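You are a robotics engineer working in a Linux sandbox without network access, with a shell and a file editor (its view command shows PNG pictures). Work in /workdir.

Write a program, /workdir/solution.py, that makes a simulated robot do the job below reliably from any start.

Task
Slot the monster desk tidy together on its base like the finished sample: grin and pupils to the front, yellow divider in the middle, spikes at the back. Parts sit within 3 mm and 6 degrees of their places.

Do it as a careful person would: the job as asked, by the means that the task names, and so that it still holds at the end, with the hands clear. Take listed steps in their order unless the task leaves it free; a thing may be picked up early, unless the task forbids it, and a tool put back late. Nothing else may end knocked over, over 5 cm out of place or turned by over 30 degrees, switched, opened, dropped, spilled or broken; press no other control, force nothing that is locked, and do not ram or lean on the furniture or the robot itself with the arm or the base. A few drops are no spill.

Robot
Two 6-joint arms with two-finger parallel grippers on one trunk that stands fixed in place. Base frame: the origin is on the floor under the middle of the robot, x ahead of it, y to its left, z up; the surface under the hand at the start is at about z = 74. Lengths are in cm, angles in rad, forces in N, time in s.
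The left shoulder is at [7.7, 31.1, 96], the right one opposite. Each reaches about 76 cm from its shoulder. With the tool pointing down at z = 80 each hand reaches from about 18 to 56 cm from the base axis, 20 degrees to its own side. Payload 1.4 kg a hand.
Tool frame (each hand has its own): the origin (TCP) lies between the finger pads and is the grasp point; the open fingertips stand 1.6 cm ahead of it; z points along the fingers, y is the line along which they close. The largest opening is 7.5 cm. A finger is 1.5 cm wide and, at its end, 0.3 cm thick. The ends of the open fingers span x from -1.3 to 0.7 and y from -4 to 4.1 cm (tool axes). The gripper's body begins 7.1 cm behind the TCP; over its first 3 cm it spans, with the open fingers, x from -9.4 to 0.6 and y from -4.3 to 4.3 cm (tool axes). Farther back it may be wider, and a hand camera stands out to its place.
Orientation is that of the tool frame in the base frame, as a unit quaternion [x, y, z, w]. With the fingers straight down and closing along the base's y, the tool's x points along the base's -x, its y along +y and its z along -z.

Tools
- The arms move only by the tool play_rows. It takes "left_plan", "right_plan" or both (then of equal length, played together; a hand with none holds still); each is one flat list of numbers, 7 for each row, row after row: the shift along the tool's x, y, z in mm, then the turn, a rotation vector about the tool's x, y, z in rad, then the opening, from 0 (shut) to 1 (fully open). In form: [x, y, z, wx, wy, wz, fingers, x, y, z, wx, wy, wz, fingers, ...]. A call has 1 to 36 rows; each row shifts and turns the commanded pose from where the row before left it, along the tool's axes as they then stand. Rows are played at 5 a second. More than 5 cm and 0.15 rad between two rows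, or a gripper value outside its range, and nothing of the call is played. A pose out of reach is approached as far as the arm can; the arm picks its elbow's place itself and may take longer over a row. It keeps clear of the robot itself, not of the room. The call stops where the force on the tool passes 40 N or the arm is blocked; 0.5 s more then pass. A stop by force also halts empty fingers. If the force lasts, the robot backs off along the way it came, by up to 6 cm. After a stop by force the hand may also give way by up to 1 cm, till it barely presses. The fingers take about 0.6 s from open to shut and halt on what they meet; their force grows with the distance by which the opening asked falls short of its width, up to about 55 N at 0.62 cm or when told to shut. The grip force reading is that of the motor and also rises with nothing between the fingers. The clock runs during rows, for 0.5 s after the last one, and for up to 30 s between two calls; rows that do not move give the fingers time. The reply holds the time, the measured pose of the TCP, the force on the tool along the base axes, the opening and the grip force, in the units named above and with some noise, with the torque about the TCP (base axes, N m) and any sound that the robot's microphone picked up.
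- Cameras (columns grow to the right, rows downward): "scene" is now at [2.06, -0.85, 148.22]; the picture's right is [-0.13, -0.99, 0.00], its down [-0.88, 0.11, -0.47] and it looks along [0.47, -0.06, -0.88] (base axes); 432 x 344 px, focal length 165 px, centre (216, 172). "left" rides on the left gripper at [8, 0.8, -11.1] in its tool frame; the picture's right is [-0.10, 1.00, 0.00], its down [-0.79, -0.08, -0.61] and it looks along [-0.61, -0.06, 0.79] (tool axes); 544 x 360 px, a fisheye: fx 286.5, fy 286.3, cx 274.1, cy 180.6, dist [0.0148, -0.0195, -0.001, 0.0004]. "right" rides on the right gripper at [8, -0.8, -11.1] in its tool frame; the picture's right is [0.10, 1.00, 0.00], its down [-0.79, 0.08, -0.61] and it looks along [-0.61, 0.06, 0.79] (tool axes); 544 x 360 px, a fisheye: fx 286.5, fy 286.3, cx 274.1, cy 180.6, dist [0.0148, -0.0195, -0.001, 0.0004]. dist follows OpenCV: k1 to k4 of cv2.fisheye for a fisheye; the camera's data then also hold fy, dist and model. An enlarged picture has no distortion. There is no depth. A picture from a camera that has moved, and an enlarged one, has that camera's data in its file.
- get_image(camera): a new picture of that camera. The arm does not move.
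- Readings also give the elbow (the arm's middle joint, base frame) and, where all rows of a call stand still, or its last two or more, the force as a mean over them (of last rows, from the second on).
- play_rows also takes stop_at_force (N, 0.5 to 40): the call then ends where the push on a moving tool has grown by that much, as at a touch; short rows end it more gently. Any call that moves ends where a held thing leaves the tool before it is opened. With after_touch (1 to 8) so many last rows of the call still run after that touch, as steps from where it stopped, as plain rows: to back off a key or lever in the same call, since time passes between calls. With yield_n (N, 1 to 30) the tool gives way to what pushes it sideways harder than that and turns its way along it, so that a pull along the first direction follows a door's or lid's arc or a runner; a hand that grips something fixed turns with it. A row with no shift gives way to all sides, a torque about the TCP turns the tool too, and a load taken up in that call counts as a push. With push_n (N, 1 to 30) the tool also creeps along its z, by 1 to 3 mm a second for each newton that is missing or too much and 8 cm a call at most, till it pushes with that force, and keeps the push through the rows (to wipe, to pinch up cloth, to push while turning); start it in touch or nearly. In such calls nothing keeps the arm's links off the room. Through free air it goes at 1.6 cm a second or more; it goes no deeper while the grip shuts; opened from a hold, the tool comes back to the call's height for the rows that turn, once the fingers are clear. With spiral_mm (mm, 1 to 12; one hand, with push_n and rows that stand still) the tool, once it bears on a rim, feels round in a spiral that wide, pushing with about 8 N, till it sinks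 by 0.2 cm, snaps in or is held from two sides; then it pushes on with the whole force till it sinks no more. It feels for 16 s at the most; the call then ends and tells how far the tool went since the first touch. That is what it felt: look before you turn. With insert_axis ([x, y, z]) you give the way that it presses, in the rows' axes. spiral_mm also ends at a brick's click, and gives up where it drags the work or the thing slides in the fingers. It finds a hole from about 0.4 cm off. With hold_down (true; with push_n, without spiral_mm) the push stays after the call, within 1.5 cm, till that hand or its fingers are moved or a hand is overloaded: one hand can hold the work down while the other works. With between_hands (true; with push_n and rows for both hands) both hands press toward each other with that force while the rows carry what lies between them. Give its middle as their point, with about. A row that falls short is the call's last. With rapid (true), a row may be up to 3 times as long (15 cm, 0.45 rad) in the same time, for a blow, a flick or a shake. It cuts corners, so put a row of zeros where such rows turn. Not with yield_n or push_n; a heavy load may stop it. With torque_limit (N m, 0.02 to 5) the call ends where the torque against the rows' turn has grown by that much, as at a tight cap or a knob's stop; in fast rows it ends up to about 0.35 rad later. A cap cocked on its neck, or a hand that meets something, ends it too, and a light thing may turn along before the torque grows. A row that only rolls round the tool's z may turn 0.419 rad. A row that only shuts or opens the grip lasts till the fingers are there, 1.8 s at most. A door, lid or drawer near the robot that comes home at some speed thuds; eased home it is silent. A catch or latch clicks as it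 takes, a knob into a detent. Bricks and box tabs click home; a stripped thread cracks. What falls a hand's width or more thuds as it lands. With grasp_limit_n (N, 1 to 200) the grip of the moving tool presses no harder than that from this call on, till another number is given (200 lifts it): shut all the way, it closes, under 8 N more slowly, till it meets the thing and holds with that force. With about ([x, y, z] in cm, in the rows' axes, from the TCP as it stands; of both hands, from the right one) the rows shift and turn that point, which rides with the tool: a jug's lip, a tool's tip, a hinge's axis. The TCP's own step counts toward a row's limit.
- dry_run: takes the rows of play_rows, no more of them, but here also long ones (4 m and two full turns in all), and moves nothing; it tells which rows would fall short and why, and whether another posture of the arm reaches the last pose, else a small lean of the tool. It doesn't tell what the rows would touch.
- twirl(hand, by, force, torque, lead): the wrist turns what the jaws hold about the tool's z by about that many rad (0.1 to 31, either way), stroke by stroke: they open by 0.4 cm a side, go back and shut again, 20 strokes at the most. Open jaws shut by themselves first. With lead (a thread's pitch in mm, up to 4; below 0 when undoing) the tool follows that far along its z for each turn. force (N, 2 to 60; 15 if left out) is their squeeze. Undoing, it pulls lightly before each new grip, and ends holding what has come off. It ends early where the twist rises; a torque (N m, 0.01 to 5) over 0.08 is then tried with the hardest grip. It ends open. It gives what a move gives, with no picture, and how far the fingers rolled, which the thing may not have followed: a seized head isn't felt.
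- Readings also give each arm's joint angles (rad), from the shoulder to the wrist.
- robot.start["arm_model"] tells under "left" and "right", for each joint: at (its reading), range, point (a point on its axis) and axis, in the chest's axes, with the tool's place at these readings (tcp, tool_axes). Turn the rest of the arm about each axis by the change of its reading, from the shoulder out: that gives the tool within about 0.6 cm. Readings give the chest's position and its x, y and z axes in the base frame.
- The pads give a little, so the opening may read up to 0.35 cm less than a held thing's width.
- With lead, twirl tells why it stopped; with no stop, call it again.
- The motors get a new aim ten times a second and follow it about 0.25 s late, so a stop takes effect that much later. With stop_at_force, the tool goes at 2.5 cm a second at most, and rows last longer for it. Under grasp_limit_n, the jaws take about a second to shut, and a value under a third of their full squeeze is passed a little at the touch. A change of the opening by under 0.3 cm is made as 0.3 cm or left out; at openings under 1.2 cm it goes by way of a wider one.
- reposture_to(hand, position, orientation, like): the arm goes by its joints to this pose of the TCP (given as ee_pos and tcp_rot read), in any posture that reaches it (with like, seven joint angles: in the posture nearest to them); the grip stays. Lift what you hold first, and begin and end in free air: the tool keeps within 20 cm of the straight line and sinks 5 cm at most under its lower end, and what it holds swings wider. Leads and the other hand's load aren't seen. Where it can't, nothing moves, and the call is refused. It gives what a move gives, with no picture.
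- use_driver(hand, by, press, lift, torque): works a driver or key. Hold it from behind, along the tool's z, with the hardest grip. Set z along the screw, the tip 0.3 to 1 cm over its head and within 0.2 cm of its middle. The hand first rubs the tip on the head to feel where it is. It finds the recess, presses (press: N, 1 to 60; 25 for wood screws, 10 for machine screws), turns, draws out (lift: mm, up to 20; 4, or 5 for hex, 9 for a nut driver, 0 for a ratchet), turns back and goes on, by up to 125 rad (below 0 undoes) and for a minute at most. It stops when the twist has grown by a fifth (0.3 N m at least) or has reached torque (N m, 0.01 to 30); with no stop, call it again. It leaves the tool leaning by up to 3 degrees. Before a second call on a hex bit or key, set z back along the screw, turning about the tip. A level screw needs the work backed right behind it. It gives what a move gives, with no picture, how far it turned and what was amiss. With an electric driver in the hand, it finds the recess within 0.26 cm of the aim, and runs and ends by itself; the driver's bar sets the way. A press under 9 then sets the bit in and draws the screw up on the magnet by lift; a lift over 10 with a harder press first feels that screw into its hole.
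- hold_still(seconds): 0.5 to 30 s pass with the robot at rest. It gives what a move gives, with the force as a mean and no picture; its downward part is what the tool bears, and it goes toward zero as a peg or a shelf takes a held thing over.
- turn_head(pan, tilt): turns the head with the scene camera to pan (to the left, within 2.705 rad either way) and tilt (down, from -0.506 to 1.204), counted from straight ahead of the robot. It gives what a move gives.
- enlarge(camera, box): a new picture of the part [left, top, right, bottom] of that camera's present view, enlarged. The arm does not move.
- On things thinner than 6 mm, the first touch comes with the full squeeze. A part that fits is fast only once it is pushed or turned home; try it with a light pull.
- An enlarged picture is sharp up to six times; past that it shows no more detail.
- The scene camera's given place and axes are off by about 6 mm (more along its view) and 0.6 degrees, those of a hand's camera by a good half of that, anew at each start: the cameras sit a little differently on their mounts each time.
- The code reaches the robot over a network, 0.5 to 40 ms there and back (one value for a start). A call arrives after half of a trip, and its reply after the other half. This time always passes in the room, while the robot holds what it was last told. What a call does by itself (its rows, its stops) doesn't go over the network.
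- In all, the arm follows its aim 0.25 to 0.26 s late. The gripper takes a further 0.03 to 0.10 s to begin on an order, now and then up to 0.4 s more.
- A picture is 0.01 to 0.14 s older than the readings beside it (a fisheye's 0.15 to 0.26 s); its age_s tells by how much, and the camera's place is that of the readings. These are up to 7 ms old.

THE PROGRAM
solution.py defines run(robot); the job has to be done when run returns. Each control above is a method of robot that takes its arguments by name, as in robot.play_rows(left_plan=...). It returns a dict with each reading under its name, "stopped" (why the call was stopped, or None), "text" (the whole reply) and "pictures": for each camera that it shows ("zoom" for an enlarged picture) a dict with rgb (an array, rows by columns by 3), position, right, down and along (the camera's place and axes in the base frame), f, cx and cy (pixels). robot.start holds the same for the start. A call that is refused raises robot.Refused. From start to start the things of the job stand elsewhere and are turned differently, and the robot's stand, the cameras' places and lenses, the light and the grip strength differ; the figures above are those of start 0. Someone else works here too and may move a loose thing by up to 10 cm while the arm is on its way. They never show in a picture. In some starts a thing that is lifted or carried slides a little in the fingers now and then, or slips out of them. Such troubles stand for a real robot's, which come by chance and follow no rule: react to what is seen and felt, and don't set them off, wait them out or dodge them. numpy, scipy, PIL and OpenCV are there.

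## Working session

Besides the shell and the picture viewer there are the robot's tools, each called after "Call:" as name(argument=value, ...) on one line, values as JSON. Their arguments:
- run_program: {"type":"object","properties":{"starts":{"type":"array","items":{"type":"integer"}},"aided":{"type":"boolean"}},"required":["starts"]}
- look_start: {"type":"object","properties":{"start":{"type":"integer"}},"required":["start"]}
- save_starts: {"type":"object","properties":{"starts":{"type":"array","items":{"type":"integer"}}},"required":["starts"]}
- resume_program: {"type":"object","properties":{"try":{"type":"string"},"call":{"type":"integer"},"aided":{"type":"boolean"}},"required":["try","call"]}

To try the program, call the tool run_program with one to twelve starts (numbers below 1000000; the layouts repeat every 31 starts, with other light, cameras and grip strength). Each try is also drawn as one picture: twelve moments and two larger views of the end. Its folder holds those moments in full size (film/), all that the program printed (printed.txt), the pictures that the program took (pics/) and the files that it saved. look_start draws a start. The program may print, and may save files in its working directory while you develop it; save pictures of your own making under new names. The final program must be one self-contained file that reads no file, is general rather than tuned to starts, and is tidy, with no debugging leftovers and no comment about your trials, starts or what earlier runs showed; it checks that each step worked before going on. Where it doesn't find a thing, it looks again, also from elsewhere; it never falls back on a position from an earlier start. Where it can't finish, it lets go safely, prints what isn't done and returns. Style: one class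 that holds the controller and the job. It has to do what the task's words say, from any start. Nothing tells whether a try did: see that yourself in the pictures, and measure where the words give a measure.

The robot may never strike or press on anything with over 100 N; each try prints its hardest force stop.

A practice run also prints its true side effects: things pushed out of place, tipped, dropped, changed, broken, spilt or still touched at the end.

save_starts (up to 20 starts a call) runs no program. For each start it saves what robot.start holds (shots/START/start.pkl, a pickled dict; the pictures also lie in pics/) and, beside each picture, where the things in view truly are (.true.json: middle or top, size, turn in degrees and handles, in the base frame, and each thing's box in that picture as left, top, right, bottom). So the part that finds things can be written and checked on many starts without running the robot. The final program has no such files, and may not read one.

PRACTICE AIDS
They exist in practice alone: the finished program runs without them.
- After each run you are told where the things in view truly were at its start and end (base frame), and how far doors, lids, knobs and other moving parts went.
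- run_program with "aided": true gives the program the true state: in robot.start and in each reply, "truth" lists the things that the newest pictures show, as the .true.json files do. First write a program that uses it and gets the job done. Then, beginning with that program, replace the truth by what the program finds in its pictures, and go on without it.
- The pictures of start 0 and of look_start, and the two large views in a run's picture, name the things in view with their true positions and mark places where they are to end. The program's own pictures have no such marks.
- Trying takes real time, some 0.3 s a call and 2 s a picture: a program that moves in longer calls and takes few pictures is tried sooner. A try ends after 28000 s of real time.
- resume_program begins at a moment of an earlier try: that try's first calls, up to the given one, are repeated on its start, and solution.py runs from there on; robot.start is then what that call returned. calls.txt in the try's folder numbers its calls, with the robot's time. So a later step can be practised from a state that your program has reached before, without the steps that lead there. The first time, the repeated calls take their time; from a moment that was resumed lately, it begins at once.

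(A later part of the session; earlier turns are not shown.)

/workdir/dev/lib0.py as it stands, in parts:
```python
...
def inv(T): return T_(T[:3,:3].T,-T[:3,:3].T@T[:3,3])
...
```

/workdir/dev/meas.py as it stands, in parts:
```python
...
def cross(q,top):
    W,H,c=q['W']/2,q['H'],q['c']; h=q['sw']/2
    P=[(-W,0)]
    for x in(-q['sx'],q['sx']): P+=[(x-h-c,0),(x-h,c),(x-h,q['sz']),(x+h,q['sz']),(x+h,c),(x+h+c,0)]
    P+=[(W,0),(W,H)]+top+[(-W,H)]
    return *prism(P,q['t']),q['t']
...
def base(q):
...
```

View /workdir/v/m.png

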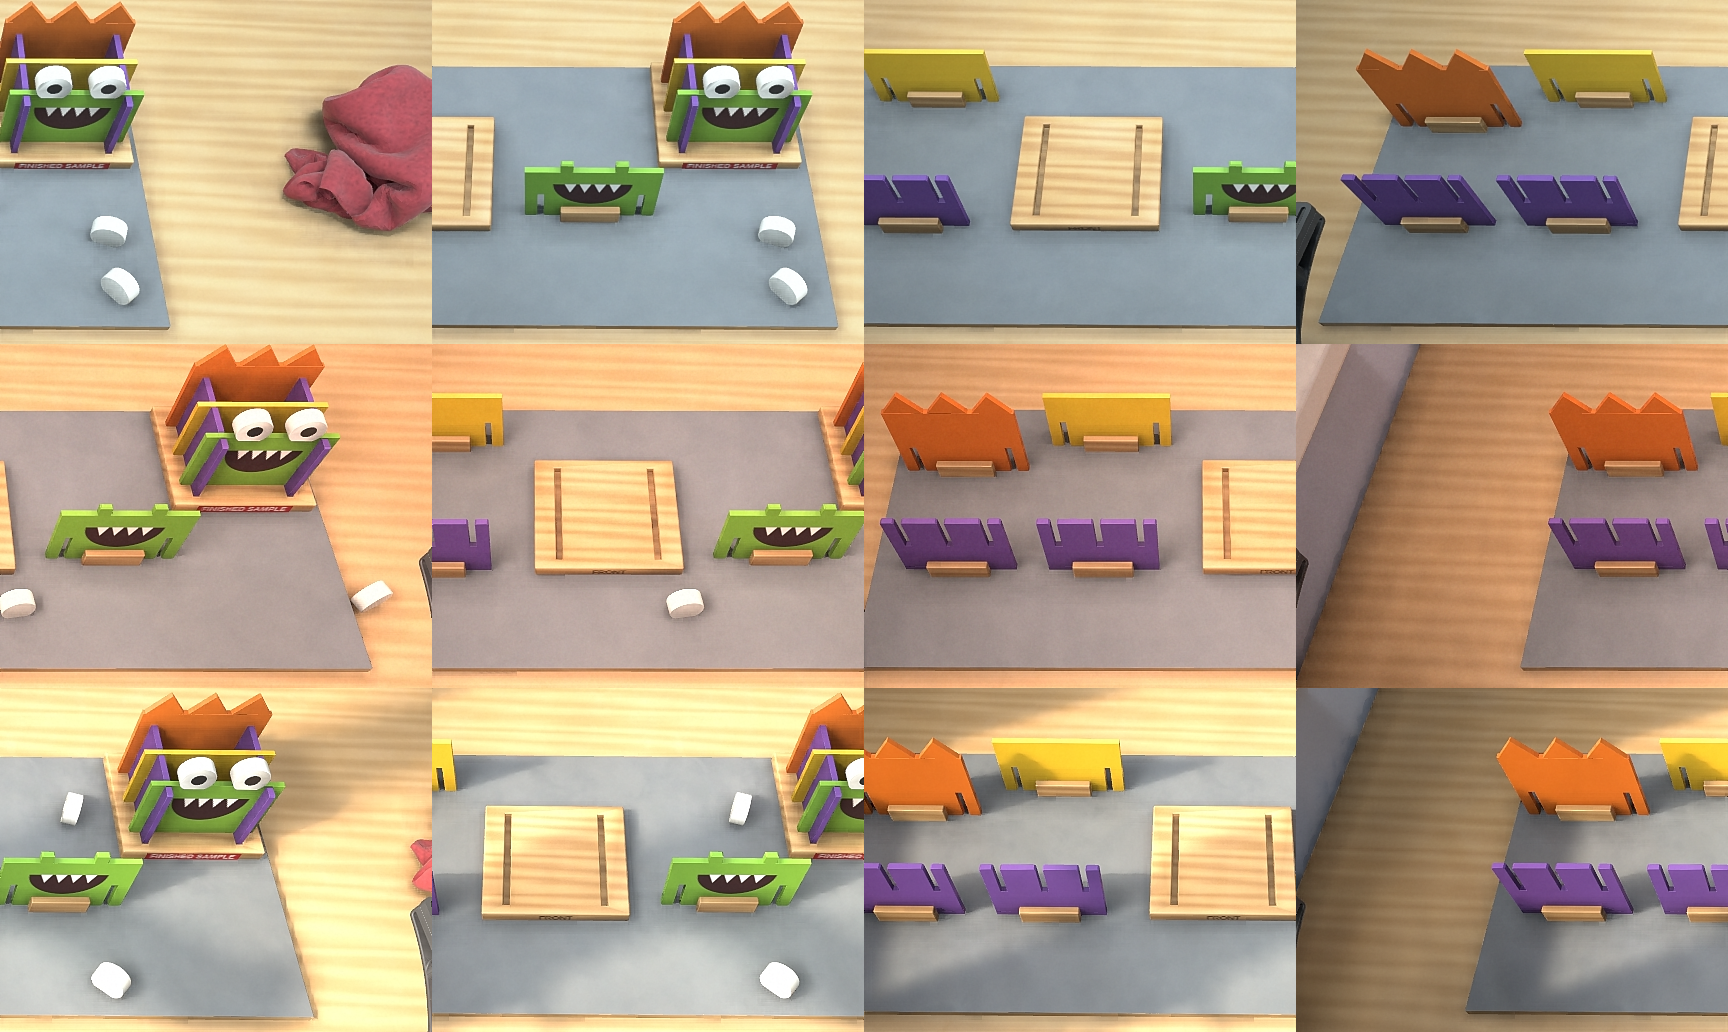

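```bash
cd /workdir; mkdir -p src; cat > src/10_head.py <<'E'
"""Slots the monster desk tidy together on its base.

The head camera finds the parts. Each part is then picked up by the hand that
can best reach both ends of its trip and is steered into place by fitting the
parts' outlines to the pictures of both hand cameras.

Lengths are in cm and angles in rad; poses are 4 x 4 matrices. A part's own
axes are x across it, y from its front to its back and z up from its foot.
"""
import itertools
from types import SimpleNamespace as Record

import cv2
import numpy as np
from scipy.spatial import ConvexHull
from scipy.spatial.transform import Rotation

DEGREE = np.pi / 180
X, Y, Z = np.eye(3)
HANDS = {"left": 1, "right": -1}
OTHER = {"left": "right", "right": "left"}

# The arms.
SHOULDER = np.array([6.0, 30.0, 96.0])
SHOULDER_OFFSET, UPPER_ARM, FOREARM, ELBOW_KINK = 2.0, 26.4, 25.22, 0.24
WRIST_LINK, TOOL_LENGTH, TOOL_OFFSET = 7.39, 16.63, 4.4
JOINT_RANGE = np.array([[-2.583, 3.019], [-1.536, 2.059], [0.035, 3.054],
                        [-1.536, 1.536], [0.035, 3.107], [-2.059, 2.059]])
MAX_STRETCH, MAX_OPENING, FINGERTIP = 51.0, 7.5, 1.6
TOOL_DOWN = np.diag([-1.0, 1.0, -1.0, 1.0])

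# The kit.
TABLE_Z, BOARD_Z = 74.0, 74.9
THICKNESS, SLOT_WIDTH, CHAMFER = 0.6, 0.68, 0.15
BASE_HEIGHT, GROOVE_DEPTH, GROOVE_X, GROOVE_LENGTH = 1.4, 0.7, 5.0, 11.35
WALL_HEIGHT, SLOT_PITCH, TAB_X, TAB_HEIGHT = 8.0, 4.0, 2.6, 1.2
EYE_RADIUS, EYE_MIDDLE, EYE_THICKNESS = 1.7, 1.3, 1.6

# Colour classes and their typical red, green and blue.
GREY, WOOD, PURPLE, ORANGE, YELLOW, GREEN, UNKNOWN = range(7)
TINTS = np.array([[1, 1, 1], [1, 0.8, 0.56], [0.8, 0.54, 1], [1, 0.5, 0.19],
                  [1, 0.79, 0.22], [0.75, 1, 0.39]])
TINTS = TINTS / np.linalg.norm(TINTS, axis=1)[:, None]


def shift(x=0.0, y=0.0, z=0.0):
    pose = np.eye(4)
    pose[:3, 3] = x, y, z
    return pose


def turn(vector, about=(0.0, 0.0, 0.0)):
    pose = np.eye(4)
    pose[:3, :3] = cv2.Rodrigues(np.asarray(vector, float))[0]
    pose[:3, 3] = about - pose[:3, :3] @ about
    return pose


def frame(x_axis, y_axis, z_axis, origin):
    left, _, right = np.linalg.svd(np.array([x_axis, y_axis, z_axis], float).T)
    pose = shift(*origin)
    pose[:3, :3] = left @ right
    return pose


def inverse(pose):
    return np.linalg.inv(pose)


def place(pose, points):
    """Points carried by one pose, or by each of a stack of poses."""
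    moved = np.asarray(points, float) @ np.swapaxes(pose[..., :3, :3], -1, -2)
    return moved + (pose[:3, 3] if pose.ndim == 2 else pose[:, None, :3, 3])


def gap(pose, goal):
    """The shift and the rotation vector, in common axes, from a pose to a goal."""
    rotation = Rotation.from_matrix(goal[:3, :3] @ pose[:3, :3].T).as_rotvec()
    return np.r_[goal[:3, 3] - pose[:3, 3], rotation]


def nudged(pose, step):
    return shift(*step[:3]) @ turn(step[3:], pose[:3, 3]) @ pose


def length(vectors):
    return np.linalg.norm(vectors, axis=-1)


def unit(vectors):
    return vectors / (length(vectors)[..., None] + 1e-12)


def solid(corners):
    """A convex body as its corners and its outward planes."""
    corners = np.asarray(corners, float)
    planes = np.unique(ConvexHull(corners).equations.round(5), axis=0)
    return Record(corners=corners, planes=planes)


def block(xs, ys, zs):
    return solid(list(itertools.product(xs, ys, zs)))


def plate(outline, thickness):
    return solid([(x, y, z) for x, z in outline for y in (-thickness / 2, thickness / 2)])


def edge(start, end, face, other_face, colour, mark=False):
    """Spots along an edge: place, direction, two face normals, colour and kind.

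    The rim of a dark mark has the surface's normal and the way into the mark.
    """
    start, end = np.asarray(start, float), np.asarray(end, float)
    count = max(1, round(length(end - start) / 0.2))
    spots = start + (np.arange(count)[:, None] + 0.5) / count * (end - start)
    shared = np.r_[unit(end - start), face, other_face, colour, mark]
    return np.c_[spots, np.tile(shared, (count, 1))]


def prism_edges(outline, thickness, colour):
    """The outer edges of a plate whose outline runs anticlockwise in x and z."""
    corners = np.array([(x, 0.0, z) for x, z in outline])
    sides = np.roll(corners, -1, axis=0) - corners
    normals = unit(np.cross(sides, Y))
    half, edges = Y * thickness / 2, []
    for i, (corner, side) in enumerate(zip(corners, sides)):
        edges += [edge(corner + s * half, corner + side + s * half, s * Y, normals[i], colour)
                  for s in (-1, 1)]
        if sides[i - 1] @ normals[i] > 1e-6:
            edges.append(edge(corner - half, corner + half, normals[i - 1], normals[i], colour))
    return edges


def mark_edges(corners, normal, colour):
    corners = np.asarray(corners, float)
    edges = []
    for start, end in zip(corners, np.roll(corners, -1, axis=0)):
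        inward = unit(np.cross(normal, end - start))
        inward *= np.sign(inward @ (corners.mean(axis=0) - start))
        edges.append(edge(start, end, normal, inward, colour, mark=True))
    return edges


def shape(solids, edges=()):
    corners = np.vstack([piece.corners for piece in solids])
    low, high = corners.min(axis=0), corners.max(axis=0)
    return Record(solids=solids, edges=np.vstack([np.zeros((0, 14)), *edges]), low=low, high=high,
                  middle=(low + high) / 2, radius=length(high - low) / 2,
                  box=block(*zip(low, high)))


def joined(pieces):
    """One shape from pairs of a shape and its pose."""
    solids, edges = [], []
    for piece, pose in pieces:
        solids += [solid(place(pose, part.corners)) for part in piece.solids]
        axes = piece.edges[:, 3:12].reshape(-1, 3, 3) @ pose[:3, :3].T
        edges.append(np.c_[place(pose, piece.edges[:, :3]), axes.reshape(-1, 9),
                           piece.edges[:, 12:]])
    return shape(solids, edges)


def slot_outline(x, mouth, end):
    """A slot's corners in their anticlockwise order round the panel."""
    way = np.sign(end - mouth)
    half = way * SLOT_WIDTH / 2
    near = [(half + way * CHAMFER, mouth), (half, mouth + way * CHAMFER), (half, end)]
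    return [(x - dx, z) for dx, z in near] + [(x + dx, z) for dx, z in near[::-1]]


def comb(half_width, slots, heights):
    """The teeth between a panel's slots."""
    cuts = [x + s * SLOT_WIDTH / 2 for x in slots for s in (-1, 1)]
    return [block(xs, (-THICKNESS / 2, THICKNESS / 2), heights)
            for xs in np.reshape([-half_width, *cuts, half_width], (-1, 2))]


def side_shape():
    half, top = 5.6, GROOVE_DEPTH + WALL_HEIGHT
    floor, slots = top - WALL_HEIGHT / 2, (-SLOT_PITCH, 0.0, SLOT_PITCH)
    outline = [(-half, 0), (half, 0), (half, top)]
    for x in slots[::-1]:
        outline += slot_outline(x, top, floor)
    outline.append((-half, top))
    solids = comb(half, [], (0, floor)) + comb(half, slots, (floor, top))
    return shape(solids, prism_edges(outline, THICKNESS, PURPLE))


def cross_shape(colour, top, crests=(), marks=()):
    half, roof, slots = 6.6, WALL_HEIGHT / 2 + 0.04, (-GROOVE_X, GROOVE_X)
    outline = [(-half, 0), *slot_outline(slots[0], 0, roof), *slot_outline(slots[1], 0, roof),
               (half, 0), (half, top), *itertools.chain(*crests), (-half, top)]
    solids = comb(half, slots, (0, roof)) + comb(half, [], (roof, top))
    solids += [plate(crest, THICKNESS) for crest in crests]
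    return shape(solids, prism_edges(outline, THICKNESS, colour) + list(marks))


def face_shape():
    top, tip = WALL_HEIGHT, WALL_HEIGHT + TAB_HEIGHT
    tabs = [[(x + 0.6, top), (x + 0.6, tip - 0.12), (x + 0.5, tip), (x - 0.5, tip),
             (x - 0.6, tip - 0.12), (x - 0.6, top)] for x in (TAB_X, -TAB_X)]
    grin = [(4.0 * np.cos(a), -THICKNESS / 2, 6.0 - 3.4 * np.sin(a))
            for a in np.linspace(0, np.pi, 19)]
    return cross_shape(GREEN, top, tabs, mark_edges(grin, -Y, GREEN)[:-1])


def spiked_shape():
    spikes = [[(x + 2.0, 9.5), (x, 12.0), (x - 2.0, 9.5)] for x in (4.4, 0.0, -4.4)]
    return cross_shape(ORANGE, 9.5, spikes)


def eye_shape():
    start = np.arcsin(EYE_MIDDLE / EYE_RADIUS)
    outline = [(EYE_RADIUS * np.cos(a), EYE_MIDDLE + EYE_RADIUS * np.sin(a))
               for a in np.linspace(-start, np.pi + start, 25)]
    pupil = [(0.75 * np.cos(a), -EYE_THICKNESS / 2 - 0.02, 1.2 + 0.75 * np.sin(a))
             for a in np.arange(24) * np.pi / 12]
    socket = [(-0.65, -0.35, 0), (0.65, -0.35, 0), (0.65, 0.35, 0), (-0.65, 0.35, 0)]
    edges = prism_edges(outline, EYE_THICKNESS, GREY)
    edges += mark_edges(pupil, -Y, GREY) + mark_edges(socket, -Z, GREY)
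    return shape([plate(outline[::3], EYE_THICKNESS)], edges)


def base_shape():
    half, depth, top = 7.48, 13.56, BASE_HEIGHT
    outline = [(-half, 0.02), (half, 0.02), (half, top - 0.02), (-half, top - 0.02)]
    edges = prism_edges(outline, depth, WOOD)
    for x in (-GROOVE_X, GROOVE_X):
        edges += mark_edges([(x + a * SLOT_WIDTH / 2, b * GROOVE_LENGTH / 2, top)
                             for a, b in ((-1, -1), (1, -1), (1, 1), (-1, 1))], Z, WOOD)
    return shape([plate(outline, depth)], edges)


def gripper_shape(opening):
    solids = [block((-9.6, 0.8), (-4.5, 4.5), (-9.3, -6.0)),
              block((-9.4, -1.3), (-3.1, 3.1), (-20.0, -9.3))]
    for side in (-1, 1):
        def section(z, back, thickness):
            return [(x, side * (opening / 2 + y), z) for x in (back, 0.75) for y in (0, thickness)]
        levels = [section(FINGERTIP, -0.7, 0.3), section(-0.2, -2.4, 0.9),
                  section(-4.2, -6.4, 2.7), section(-5.2, -9.5, 3.0) + section(-6.0, -9.5, 3.0)]
        solids += [solid(a + b) for a, b in zip(levels, levels[1:])]
    return shape(solids)


SHAPES = {"base": base_shape(), "side": side_shape(), "divider": cross_shape(YELLOW, WALL_HEIGHT),
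          "spiked": spiked_shape(), "face": face_shape(), "eye": eye_shape(),
          "stand": shape([block((-3.0, 3.0), ys, (0, 2.0)) for ys in ((-1.4, -0.36), (0.36, 1.4))])}
PANEL_COLOURS = {"side": PURPLE, "divider": YELLOW, "spiked": ORANGE, "face": GREEN}

# Each seat's kind of part and its pose on the base.
SEATS = {
    "left side": ("side", shift(-GROOVE_X, 0, BASE_HEIGHT - GROOVE_DEPTH) @ turn(Z * np.pi / 2)),
    "right side": ("side", shift(GROOVE_X, 0, BASE_HEIGHT - GROOVE_DEPTH) @ turn(Z * np.pi / 2)),
    "divider": ("divider", shift(0, 0, BASE_HEIGHT)),
    "spikes": ("spiked", shift(0, SLOT_PITCH, BASE_HEIGHT)),
    "face": ("face", shift(0, -SLOT_PITCH, BASE_HEIGHT)),
    "left eye": ("eye", shift(-TAB_X, -SLOT_PITCH, BASE_HEIGHT + WALL_HEIGHT)),
    "right eye": ("eye", shift(TAB_X, -SLOT_PITCH, BASE_HEIGHT + WALL_HEIGHT)),
}
SHAPES["sample"] = joined([(SHAPES["base"], np.eye(4))]
                          + [(SHAPES[kind], pose) for kind, pose in SEATS.values()])
E
cat > src/30_vision.py <<'E'

    # ---------------------------------------------------------------- pictures

    def make_view(self, camera, picture, pose, doubt):
        """A white-balanced, colour-labelled picture with its camera's likely pose."""
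        image = cv2.GaussianBlur(picture["rgb"].astype(np.float32), (0, 0), 0.8)
        coarse = image[::4, ::4].reshape(-1, 3)
        for limit in (0.27, 0.14):
            balanced = coarse / self.cast[camera]
            high, low = balanced.max(axis=1), balanced.min(axis=1)
            plain = (high - low < limit * high) & (low > 50) & (coarse.max(axis=1) < 240)
            if plain.mean() > 0.08:
                cast = np.median(unit(coarse[plain]), axis=0)
                self.cast[camera] = cast / cast.mean()
        image = (image / self.cast[camera]).astype(np.float32)
        hue, depth, _ = cv2.split(cv2.cvtColor(image, cv2.COLOR_RGB2HSV))
        label = np.select(
            [depth < 0.16, (hue > 250) & (hue < 315) & (depth > 0.24),
             (hue > 10) & (hue < 33) & (depth > 0.66), (hue > 33) & (hue < 64) & (depth > 0.57),
             (hue > 64) & (hue < 140) & (depth > 0.3), (hue > 15) & (hue < 75)],
            [GREY, PURPLE, ORANGE, YELLOW, GREEN, WOOD], UNKNOWN).astype(np.uint8)
        return Record(camera=camera, image=image, label=label, focal=picture["f"],
                      centre=np.array([picture["cx"], picture["cy"]]) - 0.5,
                      size=np.array(label.shape[::-1]), pose=pose, prior=pose, doubt=doubt,
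                      screens=self.robot_bodies())

    @staticmethod
    def camera_pose(picture):
        return frame(picture["right"], picture["down"], picture["along"], picture["position"])

    @staticmethod
    def project(view, points):
        local = place(inverse(view.pose), points)
        return view.centre + view.focal * local[..., :2] / np.maximum(local[..., 2:], 0.5)

    @staticmethod
    def unproject(view, pixels, height):
        """Where the rays through these pixels meet a level plane."""
        flat = (np.asarray(pixels, float) - view.centre) / view.focal
        rays = np.concatenate([flat, np.ones_like(flat[..., :1])], axis=-1) @ view.pose[:3, :3].T
        return view.pose[:3, 3] + rays * (height - view.pose[2, 3]) / rays[..., 2:]

    @staticmethod
    def sample(image, pixels, method=cv2.INTER_LINEAR):
        return cv2.remap(image, pixels.astype(np.float32), None, method,
                         borderMode=cv2.BORDER_REPLICATE)

    @staticmethod
    def hidden(points, camera, bodies):
        """Which points have one of the bodies between them and the camera."""
        blocked = np.zeros(len(points), bool)
        for body in bodies:
            back = inverse(body.pose)
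            starts = place(back, points)
            rays = place(back, camera) - starts
            nearest = np.clip(((body.shape.middle - starts) * rays).sum(1) / length(rays) ** 2, 0, 1)
            near = length(starts + nearest[:, None] * rays - body.shape.middle) < body.shape.radius
            near = np.flatnonzero(near & ~blocked)
            for piece in body.shape.solids if len(near) else ():
                normals, offsets = piece.planes[:, :3], piece.planes[:, 3]
                height = starts[near] @ normals.T + offsets + 0.015
                slope = rays[near] @ normals.T + 1e-12
                enter = np.where(slope < 0, -height / slope, 0).max(axis=1)
                leave = np.where(slope > 0, -height / slope, 1).min(axis=1)
                blocked[near] |= np.maximum(enter, 0) < np.minimum(leave, 1)
        return blocked

    def outline(self, view, body, screens=None):
        """The spots of a body's silhouette and dark marks that the view shows."""
        edges = body.shape.edges
        sight = unit(place(inverse(body.pose), view.pose[:3, 3]) - edges[:, :3])
        first, second = (sight * edges[:, 6:9]).sum(1), (sight * edges[:, 9:12]).sum(1)
        keep = np.where(edges[:, 13] > 0, first > 0.2, first * second < 0)
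        edges = edges[keep & (np.abs((sight * edges[:, 3:6]).sum(1)) < 0.98)]
        points = place(body.pose, edges[:, :3])
        pixels = self.project(view, points)
        keep = ((pixels > 4) & (pixels < view.size - 5)).all(axis=1)
        keep &= (points - view.pose[:3, 3]) @ view.pose[:3, 2] > 3
        if screens is None:
            screens = self.bodies + view.screens
        screens = [body] + [other for other in screens if other is not body]
        return edges[keep][~self.hidden(points[keep], view.pose[:3, 3], screens)]

    def trace(self, view, pose, edges):
        """Outline spots in the room and in the picture, with outward picture normals."""
        points = place(pose, edges[:, :3])
        pixels = self.project(view, points)
        outward = edges[:, 9:12] + edges[:, 6:9] * (1 - edges[:, 13:])
        along, out = (self.project(view, place(pose, edges[:, :3] + 0.01 * way)) - pixels
                      for way in (edges[:, 3:6], outward))
        normals = unit(along)[..., ::-1] * (1, -1)
        return points, pixels, normals * np.sign((normals * out).sum(-1, keepdims=True))

    def find_edges(self, view, edges, pixels, normals, span):
        """How far out along its normal each spot's edge lies, and how clear it is."""
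        steps = np.arange(-span - 3, span + 4)
        grid = pixels[:, None] + normals[:, None] * steps[:, None]
        aside = normals[:, None, ::-1] * (1.2, -1.2)
        profile = sum(self.sample(view.image, grid + k * aside) for k in (-1, 0, 1)) / 3
        change = profile[:, 2:] - profile[:, :-2]
        colour, mark = edges[:, 12].astype(int), edges[:, 13:] > 0
        tint = TINTS[colour][:, None] * (colour != GREY)[:, None, None]
        repaint = length(change - (change * tint).sum(-1, keepdims=True) * tint)
        strength = np.where(mark, np.maximum(-change.mean(-1), 0), repaint)
        own = self.sample(view.label, grid, cv2.INTER_NEAREST) == colour[:, None]
        before, here, after = strength[:, 1:-3], strength[:, 2:-2], strength[:, 3:-1]
        inside, outside = own[:, :-6] | own[:, 1:-5], own[:, 6:]
        exempt = mark | (colour == GREY)[:, None]
        clarity = here / (here + 8) * ((here >= before) & (here > after) & (here > 2.5))
        clarity = clarity * np.where(inside, 1, 0.15) * np.where(outside & ~exempt, 0.2, 1)
        clarity *= here / (here.max(axis=1, keepdims=True) + 1e-6) * 0.5 + 0.5
        best = np.argmax(clarity * np.exp(-0.5 * (steps[3:-3] / span) ** 2), axis=1)
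        before, here, after, clarity = (values[np.arange(len(best)), best]
                                        for values in (before, here, after, clarity))
        bend = np.minimum(before - 2 * here + after, -1e-6)
        return best - span + np.clip(0.5 * (before - after) / bend, -0.5, 0.5), clarity

    def match(self, view, edges, poses, reach):
        """For each pose, how well the outline parts the body's colour from the rest."""
        _, pixels, normals = self.trace(view, poses, edges)
        score = np.zeros(pixels.shape[:2])
        for colour in np.unique(edges[:, 12]):
            if colour == GREY:
                paint = view.image.min(axis=2) / 120
            else:
                paint = (view.label == colour).astype(np.float32)
            paint, mine = cv2.GaussianBlur(paint, (0, 0), reach * 0.7), edges[:, 12] == colour
            spots, step = pixels[:, mine], reach * normals[:, mine]
            score[:, mine] = self.sample(paint, spots - step) - self.sample(paint, spots + step)
        return score.mean(axis=1)

    def align_camera(self, view, angle):
        """Turns the camera by up to this angle till the known parts cover their colours."""
        edges = [joined_edges(self.outline(view, body), body.pose) for body in self.landmarks()]
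        edges = np.vstack(edges)
        edges = edges[(edges[:, 13] == 0) & (edges[:, 12] != GREY)]
        if len(edges) < 30:
            return
        edges = edges[::len(edges) // 250 + 1]
        while angle * view.focal > 8:
            turns = [turn(view.pose[:3, :3] @ step, view.pose[:3, 3]) for step in itertools.product(
                *(np.linspace(-angle, angle, count) for count in (15, 15, 5)))]
            score = self.match(view, edges, np.array(turns), max(2.0, angle * view.focal / 9))
            view.pose = inverse(turns[np.argmax(score)]) @ view.pose
            angle /= 3

    def landmarks(self):
        return [body for body in self.bodies if len(body.shape.edges) and body.sure]

    def fit(self, views, loose=(), spans=(8, 5, 3, 3)):
        """Refines cameras and loose bodies together so that the outlines meet the edges.

        Each loose body comes with the doubt of its pose, along and about its own axes.
        Every body that takes part is left with the share of its outline that was found.
        """
        free = list(views) + [body for body, _ in loose]
        priors = [view.prior for view in views] + [body.pose for body, _ in loose]
        doubts = [view.doubt for view in views] + [doubt for _, doubt in loose]
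        slot = {id(thing): slice(6 * i, 6 * i + 6) for i, thing in enumerate(free)}
        stiffness = np.zeros((6 * len(free),) * 2)
        for thing, prior, doubt in zip(free, priors, doubts):
            axes = np.kron(np.eye(2), prior[:3, :3]) / np.asarray(doubt)
            stiffness[slot[id(thing)], slot[id(thing)]] = axes @ axes.T
        bodies = free[len(views):] + [body for body in self.landmarks() if id(body) not in slot]
        for stage, span in enumerate(spans):
            if stage % 2 == 0:
                pairs = [(view, body, self.outline(view, body)) for view in views for body in bodies]
                pairs = [pair for pair in pairs if len(pair[2]) > 5]
            targets = []
            for view, body, edges in pairs:
                _, pixels, normals = self.trace(view, body.pose, edges)
                offsets, clarity = self.find_edges(view, edges, pixels, normals, span)
                targets.append((pixels + offsets[:, None] * normals, normals, clarity))
            for scale in (span / 3, span / 5, span / 6):
                normal = stiffness.copy()
                pull = stiffness @ np.concatenate([gap(thing.pose, prior)
                                                   for thing, prior in zip(free, priors)])
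                found = []
                for (view, body, edges), (goals, normals, clarity) in zip(pairs, targets):
                    points = place(body.pose, edges[:, :3])
                    local = place(inverse(view.pose), points)
                    error = ((goals - self.project(view, points)) * normals).sum(1)
                    lean = -(normals * local[:, :2]).sum(1) / local[:, 2]
                    slope = np.c_[normals, lean] * view.focal / local[:, 2:] @ view.pose[:3, :3].T
                    rows = np.zeros((len(points), len(pull)))
                    for thing, sign in ((view, -1), (body, 1)):
                        if id(thing) in slot:
                            lever = np.cross(points - thing.pose[:3, 3], slope)
                            rows[:, slot[id(thing)]] = sign * np.c_[slope, lever]
                    weight = 0.5 * clarity / (1 + (error / scale) ** 2) * body.weight
                    normal += rows.T @ (rows * weight[:, None])
                    pull += rows.T @ (weight * error)
                    found.append((np.abs(error) < 1.3) & (clarity > 0.12))
                step = np.linalg.solve(normal, pull)
                for thing in free:
                    thing.pose = nudged(thing.pose, step[slot[id(thing)]])
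        spread = np.linalg.inv(normal)
        for thing in free:
            thing.spread = spread[slot[id(thing)], slot[id(thing)]]
        for thing in list(views) + bodies:
            hits = [hit for pair, hit in zip(pairs, found) if pair[0] is thing or pair[1] is thing]
            thing.spots = sum(int(hit.sum()) for hit in hits)
            thing.support = thing.spots / max(sum(map(len, hits)), 1)
E
python3 - <<'E'
import re
p='/workdir/src/10_head.py'; s=open(p).read()
old=s[s.index('def joined(pieces):'):s.index('def slot_outline')]
new='''def placed_edges(pose, edges):
    axes = edges[:, 3:12].reshape(-1, 3, 3) @ pose[:3, :3].T
    return np.c_[place(pose, edges[:, :3]), axes.reshape(-1, 9), edges[:, 12:]]


def joined(pieces):
    """One shape from pairs of a shape and its pose."""
    solids = [solid(place(pose, part.corners)) for piece, pose in pieces for part in piece.solids]
    return shape(solids, [placed_edges(pose, piece.edges) for piece, pose in pieces])


'''
open(p,'w').write(s.replace(old,new))
p='/workdir/src/30_vision.py'; s=open(p).read()
s=s.replace('joined_edges(self.outline(view, body), body.pose)','placed_edges(body.pose, self.outline(view, body))')
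open(p,'w').write(s)
E
cat > dev/draw.py <<'E'
def overlay(self,view,bodies=None,scale=2):
    im=cv2.resize(np.clip(view.image[...,::-1],0,255).astype(np.uint8),None,fx=scale,fy=scale,interpolation=cv2.INTER_CUBIC)
    for b in (self.bodies if bodies is None else bodies):
        if not len(b.shape.edges): continue
        e=self.outline(view,b)
        if not len(e): continue
        _,px,n=self.trace(view,b.pose,e); off,cl=self.find_edges(view,e,px,n,3)
        for q,o,c in zip(px,off,cl):
            cv2.circle(im,tuple(np.round(((q+.5)*scale-.5)*16).astype(int)),14,(255,0,0) if c<.12 else (0,255,0) if abs(o)<.7 else (0,255,255) if abs(o)<1.3 else (0,0,255),-1,shift=4)
    return im
def montage(ims,cols=3,scale=1.0):
    h=max(i.shape[0] for i in ims); w=max(i.shape[1] for i in ims)
    rows=(len(ims)+cols-1)//cols
    M=np.zeros((rows*h,cols*w,3),np.uint8)
    for k,i in enumerate(ims):
        M[(k//cols)*h:(k//cols)*h+i.shape[0],(k%cols)*w:(k%cols)*w+i.shape[1]]=i
    if scale!=1: M=cv2.resize(M,None,fx=scale,fy=scale,interpolation=cv2.INTER_AREA if scale<1 else cv2.INTER_CUBIC)
    return M
E
cat > dev/t5.py <<'E'
import pickle,glob,time
exec(open('src/10_head.py').read()+'\nclass A:\n'+open('src/30_vision.py').read()+open('dev/draw.py').read())
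np.set_printoptions(precision=2,suppress=True,linewidth=200)
def undist(p):
    if p.get('model')!='fisheye': return p
    K=np.array([[p['f'],0,p['cx']-.5],[0,p['fy'],p['cy']-.5],[0,0,1]]); K2=np.array([[330,0,349.5],[0,330,229.5],[0,0,1.]])
    return {**p,'rgb':cv2.fisheye.undistortImage(p['rgb'],K,np.array(p['dist']),Knew=K2,new_size=(700,400)),'f':330,'cx':350,'cy':230}
out={};ims=[]
for f in sorted(glob.glob('runs/009_start*/log.pkl')):
    L=pickle.load(open(f,'rb')); tr=L[0]['truth']
    B=np.array([t for t in tr if t['name']=='face panel'][0]['centre'])+[4.5,17.5,-4.6]
    a=A(); a.cast={c:np.ones(3) for c in('left','right','scene')}; a.bodies=[]
    for k,o in(('base',(0,0)),('side',(-6,17.5)),('side',(-6,32)),('divider',(10,17.5)),('spiked',(6.5,33)),('face',(-4.5,-17.5)),('sample',(7.8,-32.5))):
        P=shift(B[0]+o[0],B[1]+o[1],74.9)@turn(-Z*np.pi/2)
        a.bodies.append(Record(shape=SHAPES[k],pose=P,sure=True,weight=1))
        if k not in('base','sample'): a.bodies.append(Record(shape=SHAPES['stand'],pose=P,sure=True,weight=1))
    res=[];t0=time.time()
    for e in L:
        if e['tag'] not in('cal','calz'): continue
        h=e['cam']; st=e['state']; T=shift(*st[h+'_ee_pos']); T[:3,:3]=Rotation.from_quat(st[h+'_tcp_rot']).as_matrix()
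        C=a.camera_pose(e['pic']); g=Record(shape=gripper_shape(7.5),pose=T); a.robot_bodies=lambda:[g]
        v=a.make_view(h,undist(e['pic']),C,[1,1,1,.1,.1,.1])
        a.align_camera(v,7*DEGREE); g.pose=v.pose@inverse(C)@T; a.fit([v],spans=(10,6,4,3,3))
        res.append(dict(h=h,tag=e['tag'],T=T,C=C,V=v.pose,sup=v.support,spots=v.spots,q=np.array(st[h+'_joint angles'])[[0,1,3,4,5,6]],spread=v.spread))
        if f[14:16]=='20' and e['tag']=='calz' and len(ims)<6: ims.append(overlay(a,v))
    print(f[9:16],len(res),'support',np.percentile([r['sup'] for r in res],[0,20,50]),round((time.time()-t0)/len(res),2))
    out[f[9:16]]=res
pickle.dump(out,open('dev/cal.pkl','wb'))
cv2.imwrite('v/m.png',montage(ims,3,0.55))
for k in list(out)[:1]:
    for r in out[k]:
        if r['tag']=='cal':
            D=inverse(r['C'])@r['V']; M=inverse(r['T'])@r['C']; g=gap(np.eye(4),M@D@inverse(M)); print(r['h'],g[:3],g[3:]/DEGREE,round(r['sup'],2))
E
python3 dev/t5.py
```

```text
start0/ 38 support [0.12 0.22 0.34] 0.32
start12 38 support [0.08 0.15 0.27] 0.32
start13 25 support [0.13 0.18 0.24] 0.32
start15 31 support [0.12 0.21 0.38] 0.32
start16 38 support [0.13 0.23 0.32] 0.33
start17 22 support [0.13 0.22 0.32] 0.33
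start18 38 support [0.1  0.17 0.36] 0.32
start19 38 support [0.09 0.18 0.3 ] 0.33
start20 37 support [0.16 0.21 0.35] 0.34
start22 38 support [0.12 0.15 0.25] 0.32
start4/ 38 support [0.1  0.2  0.29] 0.32
start7/ 38 support [0.09 0.16 0.28] 0.3
left [ 0.31  0.57 -0.76] [0.04 2.79 1.4 ] 0.39
left [-1.82 -0.96 -1.03] [ 1.64 -8.93  1.83] 0.17
left [-0.59  0.12  0.28] [-2.95  1.26  2.22] 0.75
left [-0.38  0.66 -1.41] [-3.48  1.69  2.54] 0.33
left [-0.53  1.31 -1.32] [-3.2   0.69  2.42] 0.43
left [-0.65  1.17 -0.83] [-2.63  1.22  2.61] 0.25
left [-1.04  1.92 -0.29] [-6.9  -3.25  2.24] 0.12
left [-1.2  -0.   -0.46] [-0.   -2.45  2.25] 0.23
left [ 0.58 -0.5   0.19] [-0.86 -0.8   2.93] 0.48
left [-0.33 -0.19  0.12] [-3.19  2.09  1.7 ] 0.7
left [ 0.83  1.06 -0.01] [-1.28  3.54 -3.05] 0.14
left [-0.86 -0.5  -0.93] [-1.5  -3.67  5.32] 0.12
left [ 0.6  -0.59  0.33] [ 0.29 -2.32  1.45] 0.3
left [ 1.16 -0.11  0.59] [-1.28 -1.82  2.9 ] 0.31
right [ 0.09 -0.25 -0.13] [ 2.64 -3.9   1.17] 0.19
right [ 0.03 -0.18 -0.1 ] [-1.42 -0.13 -0.36] 0.41
right [-0.06 -0.53 -0.7 ] [-1.76  0.81 -0.57] 0.7
right [-0.77 -0.45 -2.15] [-0.62 -6.78 -0.35] 0.34
right [ 1.2   0.12 -1.12] [-0.99 -1.39 -0.24] 0.37
right [ 0.01  2.32 -3.7 ] [ 6.26 -6.62  0.35] 0.23
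right [ 0.38 -0.42 -0.3 ] [ 1.84 -3.87  1.78] 0.19
right [ 0.29 -0.01 -0.63] [ 1.03 -2.6   0.26] 0.42
right [-0.42 -0.47 -0.87] [ 0.79 -0.04 -0.07] 0.58
right [ 0.03 -0.13 -0.43] [ 0.98 -1.46  0.56] 0.44
right [-0.29 -0.36 -0.56] [ 0.79 -0.59  0.24] 0.62
right [-1.67 -0.1   0.44] [-0.4   1.95  0.45] 0.31
right [ 0.6   0.82 -0.04] [-0.34 -2.86  0.32] 0.3
right [-0.04 -0.22 -0.35] [ 0.82 -1.58  0.11] 0.41
```

```bash
cd /workdir; ls; ls dev src; wc -l src/* dev/*.py
```

```text
dev
montage.py
pics
runs
shots
solution.py
src
start0
tab.py
tab2.py
v
dev:
cal.pkl
draw.py
e1.py
e2.py
e3.py
e4.py
lib0.py
meas.py
montage.py
t1.py
t2.py
t3.py
t4.py
t5.py

src:
10_head.py
30_vision.py
  263 src/10_head.py
  203 src/30_vision.py
   18 dev/draw.py
   34 dev/e1.py
   21 dev/e2.py
   14 dev/e3.py
   25 dev/e4.py
  120 dev/lib0.py
  108 dev/meas.py
   15 dev/montage.py
    9 dev/t1.py
   17 dev/t2.py
   13 dev/t3.py
   20 dev/t4.py
   33 dev/t5.py
  913 total
```

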